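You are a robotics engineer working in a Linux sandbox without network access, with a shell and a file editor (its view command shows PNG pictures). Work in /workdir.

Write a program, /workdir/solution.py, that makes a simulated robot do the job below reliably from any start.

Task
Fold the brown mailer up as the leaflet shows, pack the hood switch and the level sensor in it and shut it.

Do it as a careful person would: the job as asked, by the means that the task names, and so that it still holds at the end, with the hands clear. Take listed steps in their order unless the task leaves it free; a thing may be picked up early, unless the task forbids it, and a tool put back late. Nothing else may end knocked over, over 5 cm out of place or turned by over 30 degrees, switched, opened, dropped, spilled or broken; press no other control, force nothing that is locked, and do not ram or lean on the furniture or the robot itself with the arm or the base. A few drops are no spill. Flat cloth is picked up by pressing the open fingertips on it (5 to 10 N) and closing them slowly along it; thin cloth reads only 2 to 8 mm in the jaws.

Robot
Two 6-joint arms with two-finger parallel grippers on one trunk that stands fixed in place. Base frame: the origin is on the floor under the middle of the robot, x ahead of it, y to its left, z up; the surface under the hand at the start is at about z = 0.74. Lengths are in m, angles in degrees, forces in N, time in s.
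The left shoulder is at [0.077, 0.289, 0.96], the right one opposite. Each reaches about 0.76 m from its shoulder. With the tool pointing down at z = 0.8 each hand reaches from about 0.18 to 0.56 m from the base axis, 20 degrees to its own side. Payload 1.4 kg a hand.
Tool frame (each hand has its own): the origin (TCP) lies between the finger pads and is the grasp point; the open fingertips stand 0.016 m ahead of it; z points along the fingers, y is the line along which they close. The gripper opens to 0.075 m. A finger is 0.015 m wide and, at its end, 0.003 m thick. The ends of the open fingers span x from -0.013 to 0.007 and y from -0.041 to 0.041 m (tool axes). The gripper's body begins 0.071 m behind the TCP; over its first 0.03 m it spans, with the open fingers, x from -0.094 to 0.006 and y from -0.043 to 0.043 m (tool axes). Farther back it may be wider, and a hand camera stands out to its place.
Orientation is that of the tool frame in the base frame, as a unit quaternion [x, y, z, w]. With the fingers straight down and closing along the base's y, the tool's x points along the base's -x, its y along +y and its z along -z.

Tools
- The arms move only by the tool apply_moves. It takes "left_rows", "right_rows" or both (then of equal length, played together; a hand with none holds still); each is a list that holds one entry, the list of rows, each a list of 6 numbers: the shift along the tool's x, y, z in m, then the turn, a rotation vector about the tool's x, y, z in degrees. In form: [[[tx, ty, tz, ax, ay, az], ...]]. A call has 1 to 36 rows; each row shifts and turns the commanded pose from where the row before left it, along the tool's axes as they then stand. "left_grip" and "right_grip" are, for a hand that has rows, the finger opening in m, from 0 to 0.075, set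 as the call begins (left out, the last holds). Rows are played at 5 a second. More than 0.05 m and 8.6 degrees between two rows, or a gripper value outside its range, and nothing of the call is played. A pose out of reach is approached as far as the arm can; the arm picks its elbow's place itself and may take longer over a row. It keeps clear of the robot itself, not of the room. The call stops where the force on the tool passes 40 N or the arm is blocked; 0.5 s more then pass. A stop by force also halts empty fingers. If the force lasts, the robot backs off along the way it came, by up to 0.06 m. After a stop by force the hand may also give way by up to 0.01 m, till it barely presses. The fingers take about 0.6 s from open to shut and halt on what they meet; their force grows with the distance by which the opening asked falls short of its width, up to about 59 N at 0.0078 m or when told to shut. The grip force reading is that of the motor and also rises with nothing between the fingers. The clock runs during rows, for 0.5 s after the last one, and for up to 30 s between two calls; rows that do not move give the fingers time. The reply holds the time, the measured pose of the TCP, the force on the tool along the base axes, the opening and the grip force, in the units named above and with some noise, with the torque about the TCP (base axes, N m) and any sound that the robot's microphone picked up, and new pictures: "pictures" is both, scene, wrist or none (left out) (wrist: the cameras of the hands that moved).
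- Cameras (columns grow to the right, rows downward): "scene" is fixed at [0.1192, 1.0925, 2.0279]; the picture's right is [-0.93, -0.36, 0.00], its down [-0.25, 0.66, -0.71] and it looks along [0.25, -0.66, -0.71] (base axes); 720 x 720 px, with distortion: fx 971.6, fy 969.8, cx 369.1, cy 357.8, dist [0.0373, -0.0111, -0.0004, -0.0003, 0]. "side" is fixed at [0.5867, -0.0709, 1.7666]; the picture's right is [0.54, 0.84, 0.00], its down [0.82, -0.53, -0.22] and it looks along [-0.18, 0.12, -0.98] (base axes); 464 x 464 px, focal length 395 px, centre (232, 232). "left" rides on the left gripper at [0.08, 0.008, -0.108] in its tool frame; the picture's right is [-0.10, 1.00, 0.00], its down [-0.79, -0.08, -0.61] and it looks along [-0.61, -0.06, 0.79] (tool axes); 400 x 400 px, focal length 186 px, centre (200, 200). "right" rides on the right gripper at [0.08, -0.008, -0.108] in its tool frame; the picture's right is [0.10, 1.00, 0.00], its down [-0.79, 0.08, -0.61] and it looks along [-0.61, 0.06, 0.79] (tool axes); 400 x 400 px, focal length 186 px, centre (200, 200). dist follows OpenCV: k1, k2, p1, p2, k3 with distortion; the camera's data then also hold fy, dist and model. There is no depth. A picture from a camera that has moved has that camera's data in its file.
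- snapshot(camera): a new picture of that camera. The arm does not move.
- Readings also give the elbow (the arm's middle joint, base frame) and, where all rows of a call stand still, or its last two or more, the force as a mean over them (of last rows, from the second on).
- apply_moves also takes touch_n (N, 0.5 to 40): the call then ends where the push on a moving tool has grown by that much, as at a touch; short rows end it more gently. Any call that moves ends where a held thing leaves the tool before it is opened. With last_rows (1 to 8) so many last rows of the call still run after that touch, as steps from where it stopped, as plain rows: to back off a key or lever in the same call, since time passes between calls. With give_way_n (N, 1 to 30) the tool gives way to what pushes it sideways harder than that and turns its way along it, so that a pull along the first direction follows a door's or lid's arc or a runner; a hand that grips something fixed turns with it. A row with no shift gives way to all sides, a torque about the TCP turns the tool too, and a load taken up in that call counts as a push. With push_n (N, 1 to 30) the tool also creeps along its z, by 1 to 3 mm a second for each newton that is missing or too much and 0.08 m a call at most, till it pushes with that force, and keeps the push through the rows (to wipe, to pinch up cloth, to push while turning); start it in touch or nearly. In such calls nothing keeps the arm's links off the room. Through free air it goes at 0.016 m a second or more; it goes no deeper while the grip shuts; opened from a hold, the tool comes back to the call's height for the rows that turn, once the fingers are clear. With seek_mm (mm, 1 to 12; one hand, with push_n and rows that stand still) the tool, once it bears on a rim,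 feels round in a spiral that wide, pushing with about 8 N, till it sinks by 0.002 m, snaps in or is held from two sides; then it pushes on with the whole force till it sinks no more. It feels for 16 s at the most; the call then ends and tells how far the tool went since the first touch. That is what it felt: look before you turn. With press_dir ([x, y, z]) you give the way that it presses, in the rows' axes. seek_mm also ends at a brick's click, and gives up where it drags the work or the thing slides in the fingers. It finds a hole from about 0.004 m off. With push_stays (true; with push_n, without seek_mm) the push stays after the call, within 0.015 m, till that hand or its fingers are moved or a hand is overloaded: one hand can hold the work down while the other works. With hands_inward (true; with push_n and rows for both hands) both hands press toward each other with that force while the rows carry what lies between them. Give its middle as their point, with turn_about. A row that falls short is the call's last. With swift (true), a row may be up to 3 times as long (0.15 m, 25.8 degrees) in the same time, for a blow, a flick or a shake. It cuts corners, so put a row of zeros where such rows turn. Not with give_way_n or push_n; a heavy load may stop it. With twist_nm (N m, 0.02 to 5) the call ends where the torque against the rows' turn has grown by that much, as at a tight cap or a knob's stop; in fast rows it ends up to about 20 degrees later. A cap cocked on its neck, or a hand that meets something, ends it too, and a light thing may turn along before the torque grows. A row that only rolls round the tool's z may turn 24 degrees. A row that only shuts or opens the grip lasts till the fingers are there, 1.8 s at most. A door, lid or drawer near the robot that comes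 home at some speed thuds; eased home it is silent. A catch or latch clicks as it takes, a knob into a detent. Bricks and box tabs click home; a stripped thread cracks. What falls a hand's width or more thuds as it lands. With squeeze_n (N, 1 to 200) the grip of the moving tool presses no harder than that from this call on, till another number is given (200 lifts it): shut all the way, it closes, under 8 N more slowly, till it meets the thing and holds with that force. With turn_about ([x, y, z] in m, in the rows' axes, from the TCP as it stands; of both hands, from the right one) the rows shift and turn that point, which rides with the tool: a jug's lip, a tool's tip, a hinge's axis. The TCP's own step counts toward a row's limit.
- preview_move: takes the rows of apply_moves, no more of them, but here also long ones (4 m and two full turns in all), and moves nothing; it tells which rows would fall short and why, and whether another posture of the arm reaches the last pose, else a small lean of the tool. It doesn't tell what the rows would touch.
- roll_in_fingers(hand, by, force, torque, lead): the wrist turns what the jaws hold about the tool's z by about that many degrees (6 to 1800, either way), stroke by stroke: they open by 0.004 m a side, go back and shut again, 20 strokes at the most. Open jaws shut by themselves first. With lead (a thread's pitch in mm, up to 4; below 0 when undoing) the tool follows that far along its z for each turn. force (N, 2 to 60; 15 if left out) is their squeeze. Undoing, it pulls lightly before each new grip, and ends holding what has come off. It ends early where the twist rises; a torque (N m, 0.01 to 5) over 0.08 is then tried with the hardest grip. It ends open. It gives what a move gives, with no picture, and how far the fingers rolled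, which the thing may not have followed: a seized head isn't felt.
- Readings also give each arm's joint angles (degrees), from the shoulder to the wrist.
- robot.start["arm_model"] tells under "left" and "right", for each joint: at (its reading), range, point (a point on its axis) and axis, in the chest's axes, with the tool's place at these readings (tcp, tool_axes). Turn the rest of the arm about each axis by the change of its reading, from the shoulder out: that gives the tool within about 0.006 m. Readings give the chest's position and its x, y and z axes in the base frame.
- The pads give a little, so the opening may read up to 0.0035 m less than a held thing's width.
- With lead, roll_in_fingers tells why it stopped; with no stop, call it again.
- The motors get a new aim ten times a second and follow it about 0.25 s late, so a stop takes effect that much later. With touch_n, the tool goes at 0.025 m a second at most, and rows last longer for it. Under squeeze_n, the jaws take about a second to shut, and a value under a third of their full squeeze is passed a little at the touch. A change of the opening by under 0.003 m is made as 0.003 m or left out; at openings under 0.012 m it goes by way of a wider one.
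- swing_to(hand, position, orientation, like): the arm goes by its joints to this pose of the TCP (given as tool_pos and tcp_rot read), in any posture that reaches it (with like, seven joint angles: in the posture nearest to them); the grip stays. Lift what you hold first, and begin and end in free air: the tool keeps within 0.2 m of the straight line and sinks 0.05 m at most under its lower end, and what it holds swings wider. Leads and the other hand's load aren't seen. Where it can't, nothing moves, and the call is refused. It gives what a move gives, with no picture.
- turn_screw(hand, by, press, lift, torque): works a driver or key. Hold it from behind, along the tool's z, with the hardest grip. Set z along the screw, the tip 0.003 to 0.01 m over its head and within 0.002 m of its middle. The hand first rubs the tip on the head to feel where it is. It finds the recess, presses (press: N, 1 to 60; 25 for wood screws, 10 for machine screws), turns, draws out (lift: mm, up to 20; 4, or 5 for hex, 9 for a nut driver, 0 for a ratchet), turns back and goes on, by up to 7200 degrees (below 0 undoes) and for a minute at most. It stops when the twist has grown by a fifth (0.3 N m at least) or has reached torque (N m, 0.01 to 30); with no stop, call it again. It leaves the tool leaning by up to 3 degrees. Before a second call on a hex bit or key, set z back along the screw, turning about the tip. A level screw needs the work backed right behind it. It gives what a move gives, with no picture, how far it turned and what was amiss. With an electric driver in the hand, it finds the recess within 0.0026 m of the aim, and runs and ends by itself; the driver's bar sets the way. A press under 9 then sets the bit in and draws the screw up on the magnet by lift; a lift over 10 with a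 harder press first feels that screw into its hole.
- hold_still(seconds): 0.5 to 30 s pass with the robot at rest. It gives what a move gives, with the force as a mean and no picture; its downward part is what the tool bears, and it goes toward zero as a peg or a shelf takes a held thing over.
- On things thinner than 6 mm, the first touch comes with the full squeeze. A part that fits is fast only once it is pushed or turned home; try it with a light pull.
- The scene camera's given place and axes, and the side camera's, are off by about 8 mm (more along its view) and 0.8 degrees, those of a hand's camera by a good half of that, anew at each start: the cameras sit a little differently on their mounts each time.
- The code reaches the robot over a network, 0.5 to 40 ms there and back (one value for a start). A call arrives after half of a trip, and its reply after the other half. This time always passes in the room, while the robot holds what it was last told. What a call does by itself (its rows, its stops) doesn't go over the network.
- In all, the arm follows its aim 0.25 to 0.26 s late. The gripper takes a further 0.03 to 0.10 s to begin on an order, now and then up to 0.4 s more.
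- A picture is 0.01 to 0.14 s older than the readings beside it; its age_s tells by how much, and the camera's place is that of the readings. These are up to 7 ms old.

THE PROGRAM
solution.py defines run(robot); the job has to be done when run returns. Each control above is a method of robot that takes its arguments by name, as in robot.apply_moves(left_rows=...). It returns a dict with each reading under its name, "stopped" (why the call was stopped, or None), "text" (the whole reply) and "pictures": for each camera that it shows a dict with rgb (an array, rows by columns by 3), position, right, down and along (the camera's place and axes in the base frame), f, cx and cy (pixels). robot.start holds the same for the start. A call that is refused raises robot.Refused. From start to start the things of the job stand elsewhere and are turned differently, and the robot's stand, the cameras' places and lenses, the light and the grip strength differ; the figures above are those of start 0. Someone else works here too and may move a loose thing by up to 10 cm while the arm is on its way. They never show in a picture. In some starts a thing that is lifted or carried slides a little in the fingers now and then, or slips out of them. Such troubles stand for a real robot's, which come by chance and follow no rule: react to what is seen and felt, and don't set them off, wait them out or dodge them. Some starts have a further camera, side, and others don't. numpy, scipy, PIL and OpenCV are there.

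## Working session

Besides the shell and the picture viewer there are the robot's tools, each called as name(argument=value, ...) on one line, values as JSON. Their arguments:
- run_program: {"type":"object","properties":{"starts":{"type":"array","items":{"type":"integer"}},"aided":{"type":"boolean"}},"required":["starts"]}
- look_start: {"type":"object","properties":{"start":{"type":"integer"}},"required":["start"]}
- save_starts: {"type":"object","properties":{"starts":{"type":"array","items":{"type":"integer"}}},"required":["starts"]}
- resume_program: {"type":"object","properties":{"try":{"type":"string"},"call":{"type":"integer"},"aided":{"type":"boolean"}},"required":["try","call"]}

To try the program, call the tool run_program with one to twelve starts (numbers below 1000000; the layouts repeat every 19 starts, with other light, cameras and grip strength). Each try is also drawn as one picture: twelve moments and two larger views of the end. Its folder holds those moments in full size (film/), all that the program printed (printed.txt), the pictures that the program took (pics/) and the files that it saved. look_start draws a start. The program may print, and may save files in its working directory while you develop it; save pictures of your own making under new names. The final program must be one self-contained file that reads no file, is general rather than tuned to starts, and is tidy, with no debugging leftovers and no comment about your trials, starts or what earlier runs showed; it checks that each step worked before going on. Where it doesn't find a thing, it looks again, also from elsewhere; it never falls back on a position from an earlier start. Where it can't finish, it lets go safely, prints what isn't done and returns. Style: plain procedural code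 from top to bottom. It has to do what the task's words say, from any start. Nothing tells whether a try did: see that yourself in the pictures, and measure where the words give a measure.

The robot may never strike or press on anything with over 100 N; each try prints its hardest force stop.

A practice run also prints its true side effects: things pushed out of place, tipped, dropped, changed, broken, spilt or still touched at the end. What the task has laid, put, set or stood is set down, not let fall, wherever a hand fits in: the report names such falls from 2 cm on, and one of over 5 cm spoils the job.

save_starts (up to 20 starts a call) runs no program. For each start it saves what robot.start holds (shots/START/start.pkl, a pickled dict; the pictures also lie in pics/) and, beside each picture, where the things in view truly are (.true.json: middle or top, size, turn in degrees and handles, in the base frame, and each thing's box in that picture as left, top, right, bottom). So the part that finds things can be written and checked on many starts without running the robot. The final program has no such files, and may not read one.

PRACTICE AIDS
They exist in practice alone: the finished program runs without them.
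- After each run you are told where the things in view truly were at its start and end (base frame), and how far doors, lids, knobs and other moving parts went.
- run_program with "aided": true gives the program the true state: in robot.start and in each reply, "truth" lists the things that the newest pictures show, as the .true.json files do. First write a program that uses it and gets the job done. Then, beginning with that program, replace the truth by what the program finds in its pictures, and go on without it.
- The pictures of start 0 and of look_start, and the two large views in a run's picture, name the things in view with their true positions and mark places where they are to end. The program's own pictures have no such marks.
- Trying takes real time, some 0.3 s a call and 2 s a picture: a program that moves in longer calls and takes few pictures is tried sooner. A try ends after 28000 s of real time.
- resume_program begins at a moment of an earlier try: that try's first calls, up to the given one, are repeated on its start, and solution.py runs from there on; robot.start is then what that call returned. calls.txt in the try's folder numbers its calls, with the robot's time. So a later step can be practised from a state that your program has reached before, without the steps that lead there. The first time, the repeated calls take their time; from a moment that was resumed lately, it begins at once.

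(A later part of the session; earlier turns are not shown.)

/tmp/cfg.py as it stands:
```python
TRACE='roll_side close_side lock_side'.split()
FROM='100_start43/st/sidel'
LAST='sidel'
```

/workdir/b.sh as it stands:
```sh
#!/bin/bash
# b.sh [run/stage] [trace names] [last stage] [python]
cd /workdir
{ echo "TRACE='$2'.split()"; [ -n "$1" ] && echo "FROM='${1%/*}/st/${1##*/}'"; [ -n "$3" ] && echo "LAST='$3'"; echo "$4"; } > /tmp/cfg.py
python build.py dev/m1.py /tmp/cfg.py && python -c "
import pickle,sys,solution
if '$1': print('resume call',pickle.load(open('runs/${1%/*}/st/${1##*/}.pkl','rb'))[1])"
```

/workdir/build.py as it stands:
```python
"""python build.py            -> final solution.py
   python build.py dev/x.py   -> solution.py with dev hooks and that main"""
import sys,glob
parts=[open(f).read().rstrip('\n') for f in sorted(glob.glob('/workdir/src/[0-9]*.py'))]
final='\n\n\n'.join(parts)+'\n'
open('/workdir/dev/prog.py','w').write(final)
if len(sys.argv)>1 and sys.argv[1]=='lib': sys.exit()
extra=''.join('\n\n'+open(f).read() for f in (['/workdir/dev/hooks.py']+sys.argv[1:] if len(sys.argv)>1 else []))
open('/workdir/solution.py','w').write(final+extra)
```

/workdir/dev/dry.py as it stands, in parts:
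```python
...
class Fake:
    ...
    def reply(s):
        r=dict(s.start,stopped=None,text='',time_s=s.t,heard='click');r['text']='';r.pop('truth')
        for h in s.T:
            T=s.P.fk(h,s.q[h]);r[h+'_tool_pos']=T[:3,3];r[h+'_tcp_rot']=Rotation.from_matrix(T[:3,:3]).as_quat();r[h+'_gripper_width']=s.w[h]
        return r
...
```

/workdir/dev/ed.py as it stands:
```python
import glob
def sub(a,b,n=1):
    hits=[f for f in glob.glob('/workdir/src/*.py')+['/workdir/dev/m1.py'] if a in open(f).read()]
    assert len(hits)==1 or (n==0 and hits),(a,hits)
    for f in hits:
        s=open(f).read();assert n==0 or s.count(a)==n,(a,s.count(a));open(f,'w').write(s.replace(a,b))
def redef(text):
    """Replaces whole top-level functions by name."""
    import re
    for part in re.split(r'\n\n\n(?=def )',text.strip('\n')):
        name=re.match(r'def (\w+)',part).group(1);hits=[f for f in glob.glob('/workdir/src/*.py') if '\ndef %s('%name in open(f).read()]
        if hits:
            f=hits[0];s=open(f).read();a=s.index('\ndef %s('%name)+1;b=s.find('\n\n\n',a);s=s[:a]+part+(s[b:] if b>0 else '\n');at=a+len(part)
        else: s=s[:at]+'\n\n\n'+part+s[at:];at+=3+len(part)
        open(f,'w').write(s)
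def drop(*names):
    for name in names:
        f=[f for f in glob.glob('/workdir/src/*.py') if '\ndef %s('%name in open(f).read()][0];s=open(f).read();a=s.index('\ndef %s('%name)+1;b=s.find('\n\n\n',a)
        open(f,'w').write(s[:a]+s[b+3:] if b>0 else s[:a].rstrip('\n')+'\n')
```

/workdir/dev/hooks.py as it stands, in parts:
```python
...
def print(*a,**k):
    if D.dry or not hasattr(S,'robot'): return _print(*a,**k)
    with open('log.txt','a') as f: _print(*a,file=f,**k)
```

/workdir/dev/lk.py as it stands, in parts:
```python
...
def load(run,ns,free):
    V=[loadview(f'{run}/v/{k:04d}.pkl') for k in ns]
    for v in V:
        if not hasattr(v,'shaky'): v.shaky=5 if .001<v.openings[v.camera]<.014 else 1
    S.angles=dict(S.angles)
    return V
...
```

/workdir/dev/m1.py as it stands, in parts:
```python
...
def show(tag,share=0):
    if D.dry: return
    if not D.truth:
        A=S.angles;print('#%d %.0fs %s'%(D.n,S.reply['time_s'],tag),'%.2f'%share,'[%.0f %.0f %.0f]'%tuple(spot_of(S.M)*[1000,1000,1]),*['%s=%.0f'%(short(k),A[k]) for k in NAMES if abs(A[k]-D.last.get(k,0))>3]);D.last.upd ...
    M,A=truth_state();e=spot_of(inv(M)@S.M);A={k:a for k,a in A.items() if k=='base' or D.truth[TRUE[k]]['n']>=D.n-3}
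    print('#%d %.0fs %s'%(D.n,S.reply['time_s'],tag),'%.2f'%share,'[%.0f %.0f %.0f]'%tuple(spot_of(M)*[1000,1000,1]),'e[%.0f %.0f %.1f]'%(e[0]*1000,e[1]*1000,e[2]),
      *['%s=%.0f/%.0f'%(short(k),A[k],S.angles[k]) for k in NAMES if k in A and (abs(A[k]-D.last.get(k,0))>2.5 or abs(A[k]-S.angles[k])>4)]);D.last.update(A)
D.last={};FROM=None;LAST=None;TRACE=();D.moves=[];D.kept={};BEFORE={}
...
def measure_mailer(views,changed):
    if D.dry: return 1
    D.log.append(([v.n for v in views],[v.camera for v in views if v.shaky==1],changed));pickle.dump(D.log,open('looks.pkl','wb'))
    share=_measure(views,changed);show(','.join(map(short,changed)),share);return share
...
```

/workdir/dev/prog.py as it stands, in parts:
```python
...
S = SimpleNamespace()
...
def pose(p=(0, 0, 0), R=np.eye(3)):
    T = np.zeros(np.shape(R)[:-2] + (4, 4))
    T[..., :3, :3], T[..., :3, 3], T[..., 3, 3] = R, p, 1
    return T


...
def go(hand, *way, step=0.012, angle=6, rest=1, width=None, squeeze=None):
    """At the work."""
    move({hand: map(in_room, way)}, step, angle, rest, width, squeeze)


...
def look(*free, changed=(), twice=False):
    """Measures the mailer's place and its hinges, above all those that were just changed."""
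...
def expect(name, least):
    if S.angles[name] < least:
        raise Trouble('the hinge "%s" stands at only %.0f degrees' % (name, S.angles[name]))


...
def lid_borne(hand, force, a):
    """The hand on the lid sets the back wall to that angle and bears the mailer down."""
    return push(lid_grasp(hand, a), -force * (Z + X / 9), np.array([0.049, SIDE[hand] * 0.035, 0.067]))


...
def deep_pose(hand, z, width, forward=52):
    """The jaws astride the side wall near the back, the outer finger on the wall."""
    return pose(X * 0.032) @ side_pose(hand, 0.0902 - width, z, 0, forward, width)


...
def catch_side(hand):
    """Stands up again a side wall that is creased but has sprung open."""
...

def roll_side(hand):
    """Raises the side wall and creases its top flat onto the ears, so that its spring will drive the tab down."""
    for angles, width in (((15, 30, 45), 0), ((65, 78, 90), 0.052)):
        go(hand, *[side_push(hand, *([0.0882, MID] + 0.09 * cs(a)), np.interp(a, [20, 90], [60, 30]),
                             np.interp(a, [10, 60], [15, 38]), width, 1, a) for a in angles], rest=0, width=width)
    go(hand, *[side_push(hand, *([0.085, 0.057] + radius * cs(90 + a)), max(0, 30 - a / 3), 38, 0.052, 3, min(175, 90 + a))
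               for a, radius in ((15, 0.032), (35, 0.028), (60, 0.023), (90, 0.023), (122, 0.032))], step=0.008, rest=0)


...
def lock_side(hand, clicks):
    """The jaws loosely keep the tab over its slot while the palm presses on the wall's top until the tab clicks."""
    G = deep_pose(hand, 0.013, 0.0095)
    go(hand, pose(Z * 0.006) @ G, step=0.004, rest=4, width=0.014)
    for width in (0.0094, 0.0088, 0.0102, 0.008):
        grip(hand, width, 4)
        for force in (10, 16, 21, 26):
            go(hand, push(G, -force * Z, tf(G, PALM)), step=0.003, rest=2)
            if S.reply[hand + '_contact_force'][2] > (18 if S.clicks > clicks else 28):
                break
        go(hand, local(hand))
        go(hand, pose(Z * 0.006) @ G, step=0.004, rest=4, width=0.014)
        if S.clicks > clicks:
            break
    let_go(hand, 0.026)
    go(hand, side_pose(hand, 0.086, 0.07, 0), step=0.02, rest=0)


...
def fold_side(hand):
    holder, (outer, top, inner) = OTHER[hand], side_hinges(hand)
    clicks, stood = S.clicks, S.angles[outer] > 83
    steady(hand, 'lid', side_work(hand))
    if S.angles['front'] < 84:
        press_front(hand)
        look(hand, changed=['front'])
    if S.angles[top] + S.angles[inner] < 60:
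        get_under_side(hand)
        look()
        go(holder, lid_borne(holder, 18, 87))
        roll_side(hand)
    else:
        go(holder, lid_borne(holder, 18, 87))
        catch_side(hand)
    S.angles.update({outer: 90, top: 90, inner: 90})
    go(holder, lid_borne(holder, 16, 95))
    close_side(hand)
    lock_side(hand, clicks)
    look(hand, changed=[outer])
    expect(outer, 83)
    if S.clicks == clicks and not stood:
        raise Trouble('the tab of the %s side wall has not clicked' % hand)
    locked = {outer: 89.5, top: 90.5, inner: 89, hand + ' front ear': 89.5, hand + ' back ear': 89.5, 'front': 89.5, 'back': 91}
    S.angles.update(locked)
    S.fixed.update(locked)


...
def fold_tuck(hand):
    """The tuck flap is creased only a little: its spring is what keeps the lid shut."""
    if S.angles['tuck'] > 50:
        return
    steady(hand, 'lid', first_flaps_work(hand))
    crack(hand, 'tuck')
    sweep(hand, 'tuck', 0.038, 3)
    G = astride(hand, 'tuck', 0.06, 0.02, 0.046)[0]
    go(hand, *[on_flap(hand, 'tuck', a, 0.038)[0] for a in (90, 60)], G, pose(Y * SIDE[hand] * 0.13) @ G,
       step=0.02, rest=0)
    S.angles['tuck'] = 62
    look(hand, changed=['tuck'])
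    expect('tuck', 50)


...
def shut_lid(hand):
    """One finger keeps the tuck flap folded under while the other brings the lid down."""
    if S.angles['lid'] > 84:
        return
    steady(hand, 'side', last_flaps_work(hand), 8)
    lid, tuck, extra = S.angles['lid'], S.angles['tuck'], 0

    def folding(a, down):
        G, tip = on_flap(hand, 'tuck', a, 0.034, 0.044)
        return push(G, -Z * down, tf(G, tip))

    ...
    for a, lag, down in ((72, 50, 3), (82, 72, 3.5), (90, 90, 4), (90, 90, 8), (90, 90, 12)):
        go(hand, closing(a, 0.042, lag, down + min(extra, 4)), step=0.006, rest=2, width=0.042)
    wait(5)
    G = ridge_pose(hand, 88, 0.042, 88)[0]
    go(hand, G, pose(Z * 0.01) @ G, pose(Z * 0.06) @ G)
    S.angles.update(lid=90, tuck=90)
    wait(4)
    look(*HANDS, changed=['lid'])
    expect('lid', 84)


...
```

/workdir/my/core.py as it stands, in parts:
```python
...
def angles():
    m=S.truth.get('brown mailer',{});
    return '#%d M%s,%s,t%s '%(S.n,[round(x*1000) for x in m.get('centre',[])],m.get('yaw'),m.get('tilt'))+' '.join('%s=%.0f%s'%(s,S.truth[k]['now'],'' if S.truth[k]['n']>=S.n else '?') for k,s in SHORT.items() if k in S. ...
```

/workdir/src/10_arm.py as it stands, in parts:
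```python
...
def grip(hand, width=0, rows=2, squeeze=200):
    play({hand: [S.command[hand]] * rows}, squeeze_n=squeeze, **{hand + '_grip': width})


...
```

resume_program(try="100_start43", call=181, aided=true)

```text
start 43: the program ran to its end; ended at 710 s after 363 calls; force stops 0; side effects: returns box lid is still touched; returns box right dust is still touched; picture: runs/102_start43/film.png
truly, at the start (base frame, m): brown mailer middle [0.377, 0.068, 0.741], turned -86.0 degrees; hood switch middle [0.514, 0.283, 0.748], turned -94.0 degrees; brown mailer inside top [0.381, 0.068, 0.743], turned -86.0 degrees; level sensor middle [0.358, -0.316, 0.748], turned -127.0 degrees; brown mailer right front ear middle [0.31, -0.043, 0.741], turned to -0.0 degrees (shut 90.0, open 0.0); brown mailer right wall top middle [0.387, -0.079, 0.741], turned to -0.0 degrees (shut 90.0, open 0.0); brown mailer right inner wall middle [0.389, -0.109, 0.741], turned to -0.0 degrees (shut 90.0, open 0.0); brown mailer right outer wall middle [0.385, -0.048, 0.741], turned to -0.0 degrees (shut 90.0, open 0.0); brown mailer front wall middle [0.301, 0.063, 0.741], turned to 0.0 degrees (shut 90.0, open 0.0); brown mailer right back ear middle [0.459, -0.033, 0.741], turned to 0.0 degrees (shut 90.0, open 0.0); brown mailer back wall middle [0.454, 0.073, 0.741], turned to -0.0 degrees (shut 90.0, open 0.0); brown mailer left inner wall middle [0.366, 0.244, 0.741], turned to -0.0 degrees (shut 90.0, open 0.0); brown mailer left front ear middle [0.295, 0.169, 0.741], turned to -0.0 degrees (shut 90.0, open 0.0); brown mailer right lid wing middle [0.535, -0.019, 0.741], turned to 0.0 degrees (shut 90.0, open 0.0); brown mailer left outer wall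 middle [0.37, 0.184, 0.741], turned to -0.0 degrees (shut 90.0, open 0.0); brown mailer left wall top middle [0.368, 0.214, 0.741], turned to -0.0 degrees (shut 90.0, open 0.0)
truly, at the end (base frame, m): brown mailer middle [0.399, -0.081, 0.742], turned -102.0 degrees; hood switch middle [0.434, 0.479, 0.748], turned -53.0 degrees; brown mailer inside top [0.403, -0.082, 0.743], turned -102.0 degrees; level sensor middle [0.333, -0.47, 0.748], turned -141.0 degrees; brown mailer right lid wing middle [0.426, -0.185, 0.844], turned to -4.4 degrees (shut 90.0, open 0.0); brown mailer right back ear middle [0.409, -0.167, 0.768], turned to 97.2 degrees (shut 90.0, open 0.0); brown mailer lid middle [0.445, -0.091, 0.844], turned to 2.6 degrees (shut 90.0, open 0.0); brown mailer back wall middle [0.447, -0.091, 0.769], turned to 90.0 degrees (shut 90.0, open 0.0); brown mailer right front ear middle [0.353, -0.159, 0.768], turned to 87.2 degrees (shut 90.0, open 0.0); brown mailer right outer wall middle [0.375, -0.194, 0.742], turned to 0.4 degrees (shut 90.0, open 0.0); brown mailer right wall top middle [0.368, -0.225, 0.742], turned to 0.0 degrees (shut 90.0, open 0.0); brown mailer tuck flap middle [0.442, -0.09, 0.915], turned to -1.5 degrees (shut 90.0, open 0.0); brown mailer left lid wing middle [0.465, 0.004, 0.844], turned to -1.5 degrees (shut 90.0, open 0.0); brown mailer front wall middle [0.35, -0.071, 0.769], turned to 88.5 degrees (shut 90.0, open 0.0); brown mailer right inner wall middle [0.362, -0.254, 0.742], turned to -0.0 degrees (shut 90.0, open 0.0); brown mailer left wall top middle [0.416, 0.003, 0.797], turned to 80.8 degrees (shut 90.0, open 0.0)
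truly, parts that move: brown mailer right front ear turns from 90 (shut) to 0 (open) degrees: -0 at the start, -28.8 to 153.3 on the way, 87.2 at the end; brown mailer right wall top turns from 90 (shut) to 0 (open) degrees: -0 at the start, -0 to 0.1 on the way, 0 at the end; brown mailer right inner wall turns from 90 (shut) to 0 (open) degrees: -0 at the start, -0 to -0 on the way, -0 at the end; brown mailer right outer wall turns from 90 (shut) to 0 (open) degrees: -0 at the start, -0 to 2.4 on the way, 0.4 at the end; brown mailer front wall turns from 90 (shut) to 0 (open) degrees: 0 at the start, 0 to 92.9 on the way, 88.5 at the end; brown mailer right back ear turns from 90 (shut) to 0 (open) degrees: 0 at the start, -20.1 to 172 on the way, 97.2 at the end; brown mailer back wall turns from 90 (shut) to 0 (open) degrees: -0 at the start, -0 to 145.2 on the way, 90 at the end; brown mailer left inner wall turns from 90 (shut) to 0 (open) degrees: -0 at the start, -0 to 127 on the way, 98.3 at the end
trying again, since the hinge "left outer" stands at only 42 degrees
trying again, since the hinge "left outer" stands at only 49 degrees
trying again, since the hinge "left outer" stands at only 49 degrees
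#544 710s lo 0.80 [399 -81 -12] e[1 -1 -0.5] F=88/89 lfe=89/78 lt=81/87 li=98/91
```

```bash
cd /workdir && cut -c1-170 runs/102*/log.txt | head -50
```

```text
-- sidel 181
#185 326s  0.88 [432 -64 -0] e[1 -2 -0.1] rfe=87/83 ri=-0/4
#193 343s F 0.85 [433 -64 -1] e[1 -2 -0.1] F=87/87 lbe=96/94 rfe=87/83
#199 354s  0.86 [437 -71 -2] e[-0 -2 -0.1] lo=6/6 lt=3/2 li=3/2 rfe=87/83
  #202 l [-3 149 67] L57 w0.0/43 F 8 1 -5  B=93 lo=45 lt=7 li=6
  #204 l [-3 85 93] [-2 130 67] L47 w52.0/0 F 0 2 -6  lw=-5 lo=87 lt=10 li=10
  #206 l [-7 54 36] [-6 106 35] L37 w52.0/0 F -3 3 5  lfe=90 lw=-2 lo=90 lt=68 li=67
  #209 l [15 55 15] [13 93 16] L41 w38.1/1 F -13 6 6  lid=1 lbe=89 lo=87 lt=71 li=78
  #211 l [16 63 12] [15 92 13] L42 w28.3/0 F -5 -1 7  lo=90 lt=73 li=86 rw=-5
  #213 l [18 73 11] [17 91 11] L43 w18.7/3 F -6 -3 7  li=96
  #215 l [18 82 12] L43 w8.7/40 F 3 -6 -2  lt=68 li=112
  #217 l [23 77 14] L51 w13.9/1 F 3 -3 1  li=108
  #219 l [23 81 14] L51 w9.2/8 F 2 -3 0  li=112
  #221 l [22 81 10] L51 w9.3/9 F -4 -1 15 
  #223 l [21 80 8] L51 w9.3/9 F -9 3 22 
  #225 l [20 81 7] L51 w9.3/9 F -8 2 26  lt=70 li=110
  #227 l [19 81 6] L50 w9.3/9 F -5 -1 22 
  #229 l [24 81 13] L51 w9.3/9 F -4 3 2 
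  #231 l [27 77 16] L52 w14.4/0 F -1 -1 0  lt=67 li=107
  #234 l [26 82 16] L52 w8.7/44 F -3 -1 -7  lt=69 li=111
  #236 l [24 81 12] L51 w8.7/44 F -8 4 17 
  #238 l [24 81 11] L51 w8.7/44 F -8 1 21 
  #240 l [22 81 9] L51 w8.7/44 F -8 3 26 
  #242 l [20 83 2] L50 w8.7/44 F -9 0 27 
  #244 l [26 82 15] L52 w8.7/45 F -11 8 6 
  #246 l [28 77 16] L51 w13.8/1 F 6 -6 -6  lt=66 li=108
  #248 l [28 81 16] L51 w10.0/2 F 5 -6 -6  li=113
  #250 l [27 80 10] L51 w10.0/2 F -2 -2 14  lt=68
  #252 l [25 80 8] L51 w10.0/1 F -3 -2 21  li=111
  #254 l [25 80 9] L51 w10.0/2 F -1 -1 14  lt=70
  #256 l [24 80 7] L51 w10.0/2 F -1 -3 15 
  #258 l [29 81 14] L52 w10.2/3 F -1 1 -4 
  #260 l [31 77 18] L52 w14.3/0 F 2 -3 -6  lt=67 li=108
  #262 l [30 81 18] L52 w8.9/31 F 2 -4 -1  li=112
  #264 l [28 81 14] L52 w8.9/31 F -2 -2 16 
  #266 l [27 82 12] L52 w8.9/30 F -10 3 20 
  #268 l [26 81 10] L52 w8.9/30 F -9 3 24 
  #270 l [25 80 10] L52 w8.9/31 F -7 1 23 
  #272 l [31 82 17] L53 w8.9/30 F -6 3 2 
  #274 l [31 77 18] L52 w13.9/2 F -1 0 -7  li=108
  #276 l [31 71 18] [31 97 18] L52 w26.0/0 F 0 0 0  lt=64 li=102
  #278 l [5 74 76] [4 100 76] L39 w26.0/0 F -2 -1 -4  lfe=88 lo=52 lt=41 li=67 rw=-3
#281 428s lo 0.77 [430 -76 -4] e[1 -4 -0.1] lbe=89/95 lo=52/42 lt=41/90 li=67/90 rfe=87/83 ri=-0/4
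trying again, since the hinge "left outer" stands at only 42 degrees
#295 443s lo,lt,li,lo,lt,li 0.85 [432 -76 -4] e[1 -2 -0.1] lt=41/15 li=67/92
#298 452s  0.82 [432 -76 -4] e[1 -1 0.0] lt=41/18 li=67/93
#305 460s  0.83 [429 -75 -5] e[0 -2 -0.2] B=90/89 lid=-3/2 lt=41/17 li=67/90
  #313 l [13 57 8] [13 93 9] L40 w36.7/0 F -6 -3 5  lid=2 lo=88 lt=31 li=117
  #315 l [16 63 6] [15 93 7] L41 w30.0/0 F -4 -2 5  lfe=89 lt=36 li=121
  #318 l [18 73 6] [18 92 7] L42 w19.1/1 F 2 -8 -4  lo=90 lt=41 li=127
```

```bash
cd /workdir && python - <<'E'
import pickle,numpy as np
for r in ('100_start39','100_start43'):
  out=[]
  for m in pickle.load(open(f'/workdir/runs/{r}/moves.pkl','rb')):
    if 'lock_side' in m['who'] and -18<m['load'][2]<-14: out.append('#%d %s c%d'%(m['n'],(m['e']*1000).round().astype(int).tolist(),m['clicks']))
  print(r,' | '.join(out))
E
tail -32 runs/102*/log.txt | cut -c1-150; cat dev/off.py
```

```text
100_start39 #202 [-5, -1, -2] c0 | #209 [-4, -1, -2] c0 | #216 [-4, -1, -2] c0 | #223 [-1, -1, -2] c0 | #267 [-1, -1, -1] c0 | #308 [-3, 1, -3] c2
100_start43 #211 [-7, 0, -4] c0 | #218 [-4, -1, -3] c0 | #225 [-4, -1, -3] c0 | #232 [-2, -1, -1] c0 | #275 [-5, -1, -3] c0 | #283 [-4, -1, -2] c0 | #290 [-4, -2, -3] c0 | #297 [-4, -1, -4] c0 | #340 [-6, 1, -5] c1 | #379 [-4, 1, -6] c2
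  #459 l [30 80 10] L51 w9.6/4 F -2 -1 14 
  #461 l [29 80 9] L51 w9.6/4 F 0 -2 12 
  #463 l [28 80 8] L51 w9.7/4 F 0 -2 16  lt=68 li=112
  #465 l [33 82 14] L52 w9.7/5 F -4 2 -2 
  #467 l [34 78 17] L52 w13.8/0 F 0 0 -6  lt=63
  #469 l [34 81 17] L52 w9.5/11 F 0 0 0  li=116
  #471 l [32 80 12] L52 w9.2/9 F -4 -1 15 
  #473 l [30 81 9] L52 w9.3/10 F -8 4 18  lt=68 li=112
  #475 l [31 81 10] L52 w9.3/10 F 0 -3 12 
  #477 l [27 82 6] L51 w9.3/9 F 3 -4 16 
  #479 l [35 82 14] L52 w9.3/9 F 1 -2 0 
  #481 l [34 76 17] L52 w14.4/1 F 5 -5 -1  lt=62
  #483 l [34 71 17] [33 97 16] L52 w26.4/0 F -2 2 0  lt=58 li=108
  #485 l [9 73 73] [8 99 72] L39 w26.4/0 F -1 0 -5  lo=53 lt=38 li=73
#488 644s lo 0.76 [410 -79 -9] e[1 -2 -0.4] B=92/87 lid=1/8 lfe=88/82 lt=38/90 li=73/90
trying again, since the hinge "left outer" stands at only 49 degrees
#502 659s lo,lt,li,lo,lt,li 0.87 [410 -78 -9] e[1 -2 -0.1] lfe=88/82 lt=38/17 li=73/94
#505 667s  0.80 [410 -78 -9] e[1 -1 -0.0] lfe=88/81 lt=38/18 li=73/93
#512 675s  0.85 [407 -78 -9] e[1 -2 -0.0] lid=-3/1 tuck=-1/-5 lt=37/18 li=73/90
  #519 l [17 55 13] [17 93 14] L41 w38.2/0 F -5 -1 6  lid=2 lbe=91 lo=88 lt=34 li=113
  #521 l [19 63 10] [18 92 11] L42 w28.5/2 F -8 0 7  lfe=90 lo=90 lt=36 li=120
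  #523 l [20 73 8] [20 91 8] L42 w18.9/2 F -3 -2 5  lid=3 lt=42 li=126
  #525 l [20 82 7] L42 w8.5/34 F 2 -6 -4  lt=57 li=122
  #527 l [26 79 15] L51 w11.5/5 F 2 -2 -3  lt=52
  #529 l [26 80 15] L51 w10.3/5 F 2 -3 0  lt=56
  #531 l [25 81 10] L51 w9.6/1 F -10 2 17  lbe=90 lt=67 li=113
  #533 l [24 80 7] L51 w9.7/1 F -12 2 22 click lt=81 li=100
  #535 l [26 81 11] L51 w9.7/3 F -7 2 10 
  #537 l [29 80 15] L51 w13.9/1 F -1 -1 -7 
  #539 l [30 75 15] [29 101 15] L51 w26.0/0 F 0 0 -1 
  #541 l [7 72 74] [6 98 73] L40 w26.0/0 F -1 -1 -5 
#544 710s lo 0.80 [399 -81 -12] e[1 -1 -0.5] F=88/89 lfe=89/78 lt=81/87 li=98/91
"""Offline helpers."""
import sys,glob,pickle,os,subprocess;sys.path[:0]=['/workdir/dev','/workdir/my']
subprocess.run([sys.executable,'/workdir/build.py','lib'])
exec(compile(open('/workdir/dev/prog.py').read(),'/workdir/dev/prog.py','exec'));exec(compile(open('/workdir/dev/hooks.py').read(),'/workdir/dev/hooks.py','exec'))
np.set_printoptions(precision=3,suppress=True,linewidth=170)
def loadview(f,state=True):
    d=pickle.load(open(f,'rb'));d['rgb']=cv2.imdecode(d['rgb'],1);v=SimpleNamespace(**d);v.file=f
    if state: vars(S).update({k:x for k,x in v.S.items() if x is not None})
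    if v.S.get('brown'): develop(v)
    return v
def views(run): return [loadview(f) for f in sorted(glob.glob(f'/workdir/runs/{run}/v/*.pkl'))]
def mont(ims,cols,out='/workdir/my/a.png',size=None,labels=None):
    ims=[np.ascontiguousarray(np.dstack([i]*3) if i.ndim==2 else i).astype(np.uint8) for i in ims]
    if size: ims=[cv2.resize(i,(size,size*i.shape[0]//i.shape[1]),interpolation=cv2.INTER_AREA if size<i.shape[1] else cv2.INTER_CUBIC) for i in ims]
    for i,l in zip(ims,labels or []): cv2.putText(i,str(l),(3,14),0,.45,(255,255,0),1)
    ims+=[0*ims[0]]*(-len(ims)%cols)
    cv2.imwrite(out,np.vstack([np.hstack(ims[k:k+cols]) for k in range(0,len(ims),cols)])[...,::-1])
def true_eye(v,M,A,reaches=(20,14,9,6,4,3,3)):
    """Camera pose from the picture alone."""
    develop(v);v.pose=M@inv(S.M)@v.pose;F=frames_of(M,A)
    for r in reaches:
        e=outline(v,F);d,w,W=measure(v,e,r);J=np.c_[-W@loose(v.pose[:3,3],.02,5),np.ones(len(d))*.003];x=np.zeros(7)
        for k in range(6): p=J.T*w/((r/6)**2+(d-J@x)**2);x=np.linalg.solve(p@J+np.eye(7),p@d)
        v.pose=moved(v.pose,np.r_[x[:3]*.02,np.radians(x[3:6]*5)])
    v.H=(W.T*w)@W
    return v.pose,np.median(abs(d)),len(d),x[6]*.3
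def overlay(v,M,A,k=2,col=((0,0,255),(255,0,0))):
    im=cv2.resize(v.rgb,None,fx=k,fy=k,interpolation=cv2.INTER_CUBIC);e=outline(v,frames_of(M,A))
    for p,b in zip(e.place,e.backed): cv2.circle(im,tuple(int(x) for x in np.round((p+.5)*k-.5)),1,col[int(b)],-1)
    return im
```

```bash
cd /workdir && cat > dev/tab.py <<'E'
import sys,glob,pickle,numpy as np
run,side,a,b=sys.argv[1],sys.argv[2],int(sys.argv[3]),int(sys.argv[4]);mv={m['n']:m for m in pickle.load(open(f'/workdir/runs/{run}/moves.pkl','rb'))}
for f in sorted(glob.glob(f'/workdir/runs/{run}/v/*.pkl')):
    n=int(f[-8:-4])
    if not a<=n<=b: continue
    t=pickle.load(open(f,'rb'))['truth'];K=[side+k for k in(' outer wall',' wall top',' inner wall')];A=[t[k]['now'] for k in K];c=np.radians(np.cumsum(A));L=np.array([55,7,56.8]);m=mv.get(n-1)
    print(n,*A,'old' if min(t[k]['n'] for k in K)<n else '','v%.1f z%.1f'%(88.2+L@np.cos(c),1.4+L@np.sin(c)),*(['load%.0f w%.1f F%.0f'%(-m['load'][2],m['w']*1000,m['F'][2]),(m['e']*1000).round().astype(int).tolist()] if m else []))
E
python dev/tab.py 102_start43 left 206 274; python dev/tab.py 102_start43 left 525 544
```

```text
206 90.1 67.9 67.1  v41.5 z18.8
209 87.3 71.1 77.7  v52.6 z11.8
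211 89.8 73.2 86.0  v61.3 z5.4
213 90.3 74.3 95.5  v71.4 z2.3
215 90.1 67.6 112.4  v81.7 z2.3
217 89.7 66.8 108.0  v76.6 z2.7
219 90.1 67.9 112.0  v81.6 z2.2
221 90.1 68.2 111.8  v81.7 z2.2
223 90.0 68.9 111.1  v81.7 z2.1
225 90.0 69.7 110.3  v81.6 z2.0
227 89.9 70.1 110.0  v81.7 z2.0
229 89.9 70.1 110.0  v81.7 z2.0
231 89.6 67.3 106.7  v75.8 z2.7
234 90.0 69.1 111.0  v81.8 z2.1
236 90.0 69.0 111.1  v81.8 z2.1
238 90.0 69.0 111.0  v81.7 z2.1
240 90.0 69.1 111.0  v81.8 z2.1
242 90.0 69.1 111.0  v81.8 z2.1
244 90.1 69.0 111.1  v81.8 z2.1
246 89.6 66.2 108.2  v76.3 z2.8
248 90.1 67.2 112.7  v81.6 z2.3
250 90.1 68.1 111.8  v81.6 z2.2
252 90.0 69.3 110.6  v81.6 z2.1
254 89.9 69.7 110.1  v81.4 z2.0
256 89.9 69.8 109.9  v81.3 z2.0
258 89.9 69.5 109.9  v81.0 z2.1
260 89.6 66.9 107.6  v76.3 z2.7
262 90.0 67.8 112.2  v81.7 z2.2
264 90.1 67.6 112.3  v81.6 z2.3
266 90.1 67.9 112.1  v81.7 z2.2
268 90.1 67.9 112.1  v81.7 z2.2
270 90.1 68.0 112.0  v81.7 z2.2
272 90.1 68.0 112.0  v81.7 z2.2
274 89.6 66.5 107.5  v75.9 z2.8
525 90.5 57.2 122.1  v81.6 z3.3
527 90.5 52.5 123.0  v78.2 z3.9
529 90.5 55.6 121.7  v79.7 z3.5
531 90.1 67.0 112.9  v81.7 z2.3
533 89.6 80.8 99.6  v81.7 z0.8
535 89.6 81.6 98.8  v81.7 z0.7
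537 89.6 80.8 98.3  v80.4 z0.8
539 89.5 80.8 98.3  v80.4 z0.8
541 89.5 80.8 98.3  v80.4 z0.8
543 89.5 80.8 98.3 old v80.4 z0.8 load-0 w74.5 F-2 [0, 1, 0]
544 89.5 80.8 98.3 old v80.4 z0.8
```

```bash
cd /workdir && grep -l "click" runs/0[6-9]*/log.txt | tr '\n' ' '; for r in $(grep -l "click" runs/09*/log.txt); do echo $r; grep -B12 "click" $r | cut -c1-120 | grep -v "^#" | tail -28; done | tail -60; grep -h "wall top turns" -r runs/*/ --include=*.txt -l | head -3
```

```text
runs/092_start32/log.txt runs/092_start32/log.txt
  #184 r [-8 -155 67] L57 w0.0/37 F 6 -3 -4  ro=44 rt=7 ri=6
  #186 r [-5 -135 66] [-6 -91 93] L47 w51.8/0 F -1 -2 -5  rw=-4 ro=88 rt=10 ri=8
  #188 r [-4 -107 41] [-5 -56 42] L39 w51.8/1 F 0 0 7  lid=-1 rw=-1 rt=86 ri=34
  #190 r [18 -97 18] [18 -59 17] L42 w38.1/1 F -8 -3 5  rfe=91 rbe=93 rt=98 ri=47
  #192 r [23 -96 14] [23 -68 14] L44 w28.3/1 F -2 2 6  ro=90 ri=58
  #195 r [22 -98 13] [23 -79 13] L44 w18.9/0 F -2 0 4  B=91 rbe=89 rt=79 ri=100
  #197 r [23 -96 13] L44 w8.8/29 F 7 5 0 click rfe=89
--
  #238 l [-11 81 88] [-10 126 62] L46 w51.4/0 F 0 2 -6  lfe=90 lo=90
  #240 l [-16 49 31] [-15 100 31] L36 w51.8/1 F 0 0 6  lt=99 li=34
  #242 l [10 49 7] [10 87 8] L40 w37.8/1 F -7 3 3  lbe=95 li=51
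  #244 l [11 59 6] [11 87 7] L41 w28.3/2 F 3 -5 -2  lbe=91 lt=97 li=63
  #247 l [13 69 6] [13 87 7] L42 w17.5/2 F 3 -5 -2  lt=74 li=97
  #249 l [13 78 6] L42 w8.8/19 F 1 -4 -2  lt=69 li=111
  #251 l [26 74 19] [25 88 19] L52 w14.0/0 F 1 0 4  li=107
  #254 l [26 77 19] L52 w8.4/54 F 1 1 4  li=110
  #256 l [24 76 15] L53 w8.8/54 F -10 4 28 
  #258 l [27 78 19] L53 w8.8/54 F -8 4 10 
  #260 l [26 73 18] [26 86 18] L52 w13.6/1 F -2 1 -7  lt=72 li=102
  #262 l [26 76 18] [26 89 18] L52 w12.9/0 F -1 0 -6  lt=70 li=107
  #265 l [21 77 5] L51 w9.8/1 F -1 1 23 click lt=91 li=90
```

```bash
cd /workdir && PYTHONPATH=dev python - <<'E'
from ed import *
sub('''    go(holder, lid_borne(holder, 16, 95))
''','')
sub('''        look()
        go(holder, lid_borne(holder, 18, 87))
        roll_side(hand)
    else:
        go(holder, lid_borne(holder, 18, 87))
        catch_side(hand)
''','''        square_back(holder)
        roll_side(hand)
    else:
        square_back(holder)
        catch_side(hand)
''')
sub('''def roll_side(hand):''','''def square_back(holder):
    """The top of a side wall strikes the back wall if that leans in, and the ear if it leans out."""
    aim = 88
    for _ in range(5):
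        go(holder, lid_borne(holder, 18, aim), rest=2)
        look(changed={'back'} - S.fixed)
        if 'back' in S.fixed or abs(S.angles['back'] - 88) < 1.5:
            break
        aim += np.clip(0.7 * (88 - S.angles['back']), -4, 4)


def roll_side(hand):''')
sub("if S.reply[hand + '_contact_force'][2] > (18 if S.clicks > clicks else 28):","if S.reply[hand + '_contact_force'][2] > (18 if home else 28):")
sub('''        grip(hand, width, 4)
        for force''','''        grip(hand, width, 4)
        home = S.clicks > clicks
        for force''')
sub("return pose(X * 0.032) @ side_pose","return pose(X * 0.036) @ side_pose")
E
sed -i "s/D.log.append((\[v.n for v in views\],\[v.camera for v in views if v.shaky==1\],changed))/D.log.append(([v.n for v in views],[v.camera for v in views if v.shaky==1],list(changed)))/; s/if k in A and (abs(A\[k\]-D.last.get(k,0))>2.5 or abs(A\[k\]-S.angles\[k\])>4)/if k in A and (short(k) in tag.split(',') or abs(A[k]-D.last.get(k,0))>3.5 or (abs(A[k]-S.angles[k])>9 and k not in S.fixed))/" dev/hooks.py
./b.sh 100_start43/sidel "roll_side close_side lock_side" sidel
```

```text
resume call 181
```

resume_program(try="100_start43", call=181, aided=true)

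```text
start 43: the program ran to its end; ended at 392 s after 60 calls; force stops 0; side effects: returns box lid is still touched; returns box right dust is still touched; picture: runs/103_start43/film.png
truly, at the start (base frame, m): brown mailer middle [0.377, 0.068, 0.741], turned -86.0 degrees; hood switch middle [0.514, 0.283, 0.748], turned -94.0 degrees; brown mailer inside top [0.381, 0.068, 0.743], turned -86.0 degrees; level sensor middle [0.358, -0.316, 0.748], turned -127.0 degrees; brown mailer right front ear middle [0.31, -0.043, 0.741], turned to -0.0 degrees (shut 90.0, open 0.0); brown mailer right wall top middle [0.387, -0.079, 0.741], turned to -0.0 degrees (shut 90.0, open 0.0); brown mailer right inner wall middle [0.389, -0.109, 0.741], turned to -0.0 degrees (shut 90.0, open 0.0); brown mailer right outer wall middle [0.385, -0.048, 0.741], turned to -0.0 degrees (shut 90.0, open 0.0); brown mailer front wall middle [0.301, 0.063, 0.741], turned to 0.0 degrees (shut 90.0, open 0.0); brown mailer right back ear middle [0.459, -0.033, 0.741], turned to 0.0 degrees (shut 90.0, open 0.0); brown mailer back wall middle [0.454, 0.073, 0.741], turned to -0.0 degrees (shut 90.0, open 0.0); brown mailer left inner wall middle [0.366, 0.244, 0.741], turned to -0.0 degrees (shut 90.0, open 0.0); brown mailer left front ear middle [0.295, 0.169, 0.741], turned to -0.0 degrees (shut 90.0, open 0.0); brown mailer right lid wing middle [0.535, -0.019, 0.741], turned to 0.0 degrees (shut 90.0, open 0.0); brown mailer left outer wall middle [0.37, 0.184, 0.741], turned to -0.0 degrees (shut 90.0, open 0.0); brown mailer left wall top middle [0.368, 0.214, 0.741], turned to -0.0 degrees (shut 90.0, open 0.0)
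truly, at the end (base frame, m): brown mailer middle [0.436, -0.072, 0.742], turned -93.0 degrees; hood switch middle [0.434, 0.479, 0.748], turned -53.0 degrees; brown mailer inside top [0.44, -0.072, 0.743], turned -93.0 degrees; level sensor middle [0.333, -0.47, 0.748], turned -141.0 degrees; brown mailer right lid wing middle [0.487, -0.172, 0.844], turned to -2.9 degrees (shut 90.0, open 0.0); brown mailer right back ear middle [0.461, -0.156, 0.768], turned to 97.3 degrees (shut 90.0, open 0.0); brown mailer lid middle [0.491, -0.075, 0.844], turned to -5.2 degrees (shut 90.0, open 0.0); brown mailer back wall middle [0.486, -0.075, 0.769], turned to 89.6 degrees (shut 90.0, open 0.0); brown mailer right front ear middle [0.404, -0.157, 0.768], turned to 87.3 degrees (shut 90.0, open 0.0); brown mailer right outer wall middle [0.431, -0.188, 0.742], turned to 1.0 degrees (shut 90.0, open 0.0); brown mailer right wall top middle [0.429, -0.219, 0.743], turned to 0.0 degrees (shut 90.0, open 0.0); brown mailer tuck flap middle [0.498, -0.075, 0.915], turned to -0.1 degrees (shut 90.0, open 0.0); brown mailer left lid wing middle [0.496, 0.022, 0.844], turned to -0.9 degrees (shut 90.0, open 0.0); brown mailer right inner wall middle [0.428, -0.249, 0.743], turned to -0.0 degrees (shut 90.0, open 0.0); brown mailer front wall middle [0.387, -0.07, 0.769], turned to 88.5 degrees (shut 90.0, open 0.0); brown mailer left wall top middle [0.441, 0.013, 0.797], turned to 87.8 degrees (shut 90.0, open 0.0)
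truly, parts that move: brown mailer right front ear turns from 90 (shut) to 0 (open) degrees: -0 at the start, -0 to 87.4 on the way, 87.3 at the end; brown mailer right wall top turns from 90 (shut) to 0 (open) degrees: -0 at the start, -0 to -0 on the way, 0 at the end; brown mailer right inner wall turns from 90 (shut) to 0 (open) degrees: -0 at the start, -0 to -0 on the way, -0 at the end; brown mailer right outer wall turns from 90 (shut) to 0 (open) degrees: -0 at the start, -0 to 1 on the way, 1 at the end; brown mailer front wall turns from 90 (shut) to 0 (open) degrees: 0 at the start, 0 to 92.9 on the way, 88.5 at the end; brown mailer right back ear turns from 90 (shut) to 0 (open) degrees: 0 at the start, 0 to 97.3 on the way, 97.3 at the end; brown mailer back wall turns from 90 (shut) to 0 (open) degrees: -0 at the start, -0 to 92.9 on the way, 89.6 at the end; brown mailer left inner wall turns from 90 (shut) to 0 (open) degrees: -0 at the start, -0 to 106 on the way, 91.5 at the end
#241 392s lo 0.80 [437 -72 -3] e[1 -1 -0.2] lid=-5/-1 lfe=89/85 lbe=89/94 lo=90/94 rfe=87/83 ri=-0/5
```

```bash
cd /workdir && cut -c1-130 runs/103*/log.txt | head -30
```

```text
-- sidel 181
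#185 326s  0.87 [432 -64 -0] e[0 -2 -0.2] rfe=87/83 ri=-0/3
#193 343s F 0.86 [433 -64 -1] e[1 -2 -0.1] F=87/87 lbe=96/94 rfe=87/83
#200 355s B 0.85 [437 -71 -2] e[-1 -2 -0.3] lo=6/5 lt=3/2 li=3/4 rfe=87/83
#203 357s B 0.86 [436 -71 -2] e[-0 -2 -0.3] B=90/89
  #205 l [-3 148 67] L57 w0.0/43 F 6 1 -4  lo=45 lt=7 li=6
  #207 l [-4 83 93] [-3 128 67] L48 w52.0/0 F -1 2 -5  lfe=90 lo=90
  #209 l [-7 54 36] [-6 106 35] L38 w52.0/0 F -4 4 5  lt=98 li=32
  #211 l [20 54 14] [20 92 15] L41 w38.2/0 F -8 6 4  lbe=91 lo=89 li=50
  #213 l [24 62 11] [25 90 12] L43 w28.3/1 F -2 -2 5  lo=90 li=59
  #216 l [26 72 12] [26 91 12] L43 w18.7/2 F 3 -5 -4  lt=78 li=91
  #218 l [26 82 12] L43 w8.5/41 F 4 -7 -1  lbe=89 lt=74 li=106
  #220 l [31 78 18] L52 w13.7/0 F 6 -4 -5  lt=80 li=99
  #222 l [31 81 18] L52 w9.6/2 F 7 -5 0 click
  #224 l [29 79 10] L52 w9.6/2 F 0 0 13  lt=86 li=94
  #226 l [28 80 9] L51 w9.6/2 F -1 -1 6 
  #228 l [28 81 8] L51 w9.5/1 F -1 -3 10 
  #230 l [26 81 6] L51 w9.5/1 F 1 -4 14  lt=88 li=93
  #232 l [32 82 12] L52 w9.6/2 F -1 1 -3 
  #234 l [32 78 19] L52 w13.7/0 F 1 -1 -5 
  #236 l [32 73 19] [32 98 19] L52 w25.6/0 F 1 -1 -2 
  #238 l [1 68 75] [1 93 75] L40 w25.6/0 F 0 0 -5 
#241 392s lo 0.80 [437 -72 -3] e[1 -1 -0.2] lid=-5/-1 lfe=89/85 lbe=89/94 lo=90/94 rfe=87/83 ri=-0/5
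```

```bash
cd /workdir && PYTHONPATH=dev python - <<'E'
from ed import *
sub("    look(hand, changed=['tuck'])\n    expect('tuck', 50)","    look(hand, changed=['tuck'], twice=True)\n    expect('tuck', 48)")
sub("if S.angles['tuck'] > 50:","if S.angles['tuck'] > 48:")
sub("expect('lid', 84)","expect('lid', 80)")
sub("if S.angles['lid'] > 84:","if S.angles['lid'] > 80:")
E
./b.sh "" ""
```

```text
(no output)
```

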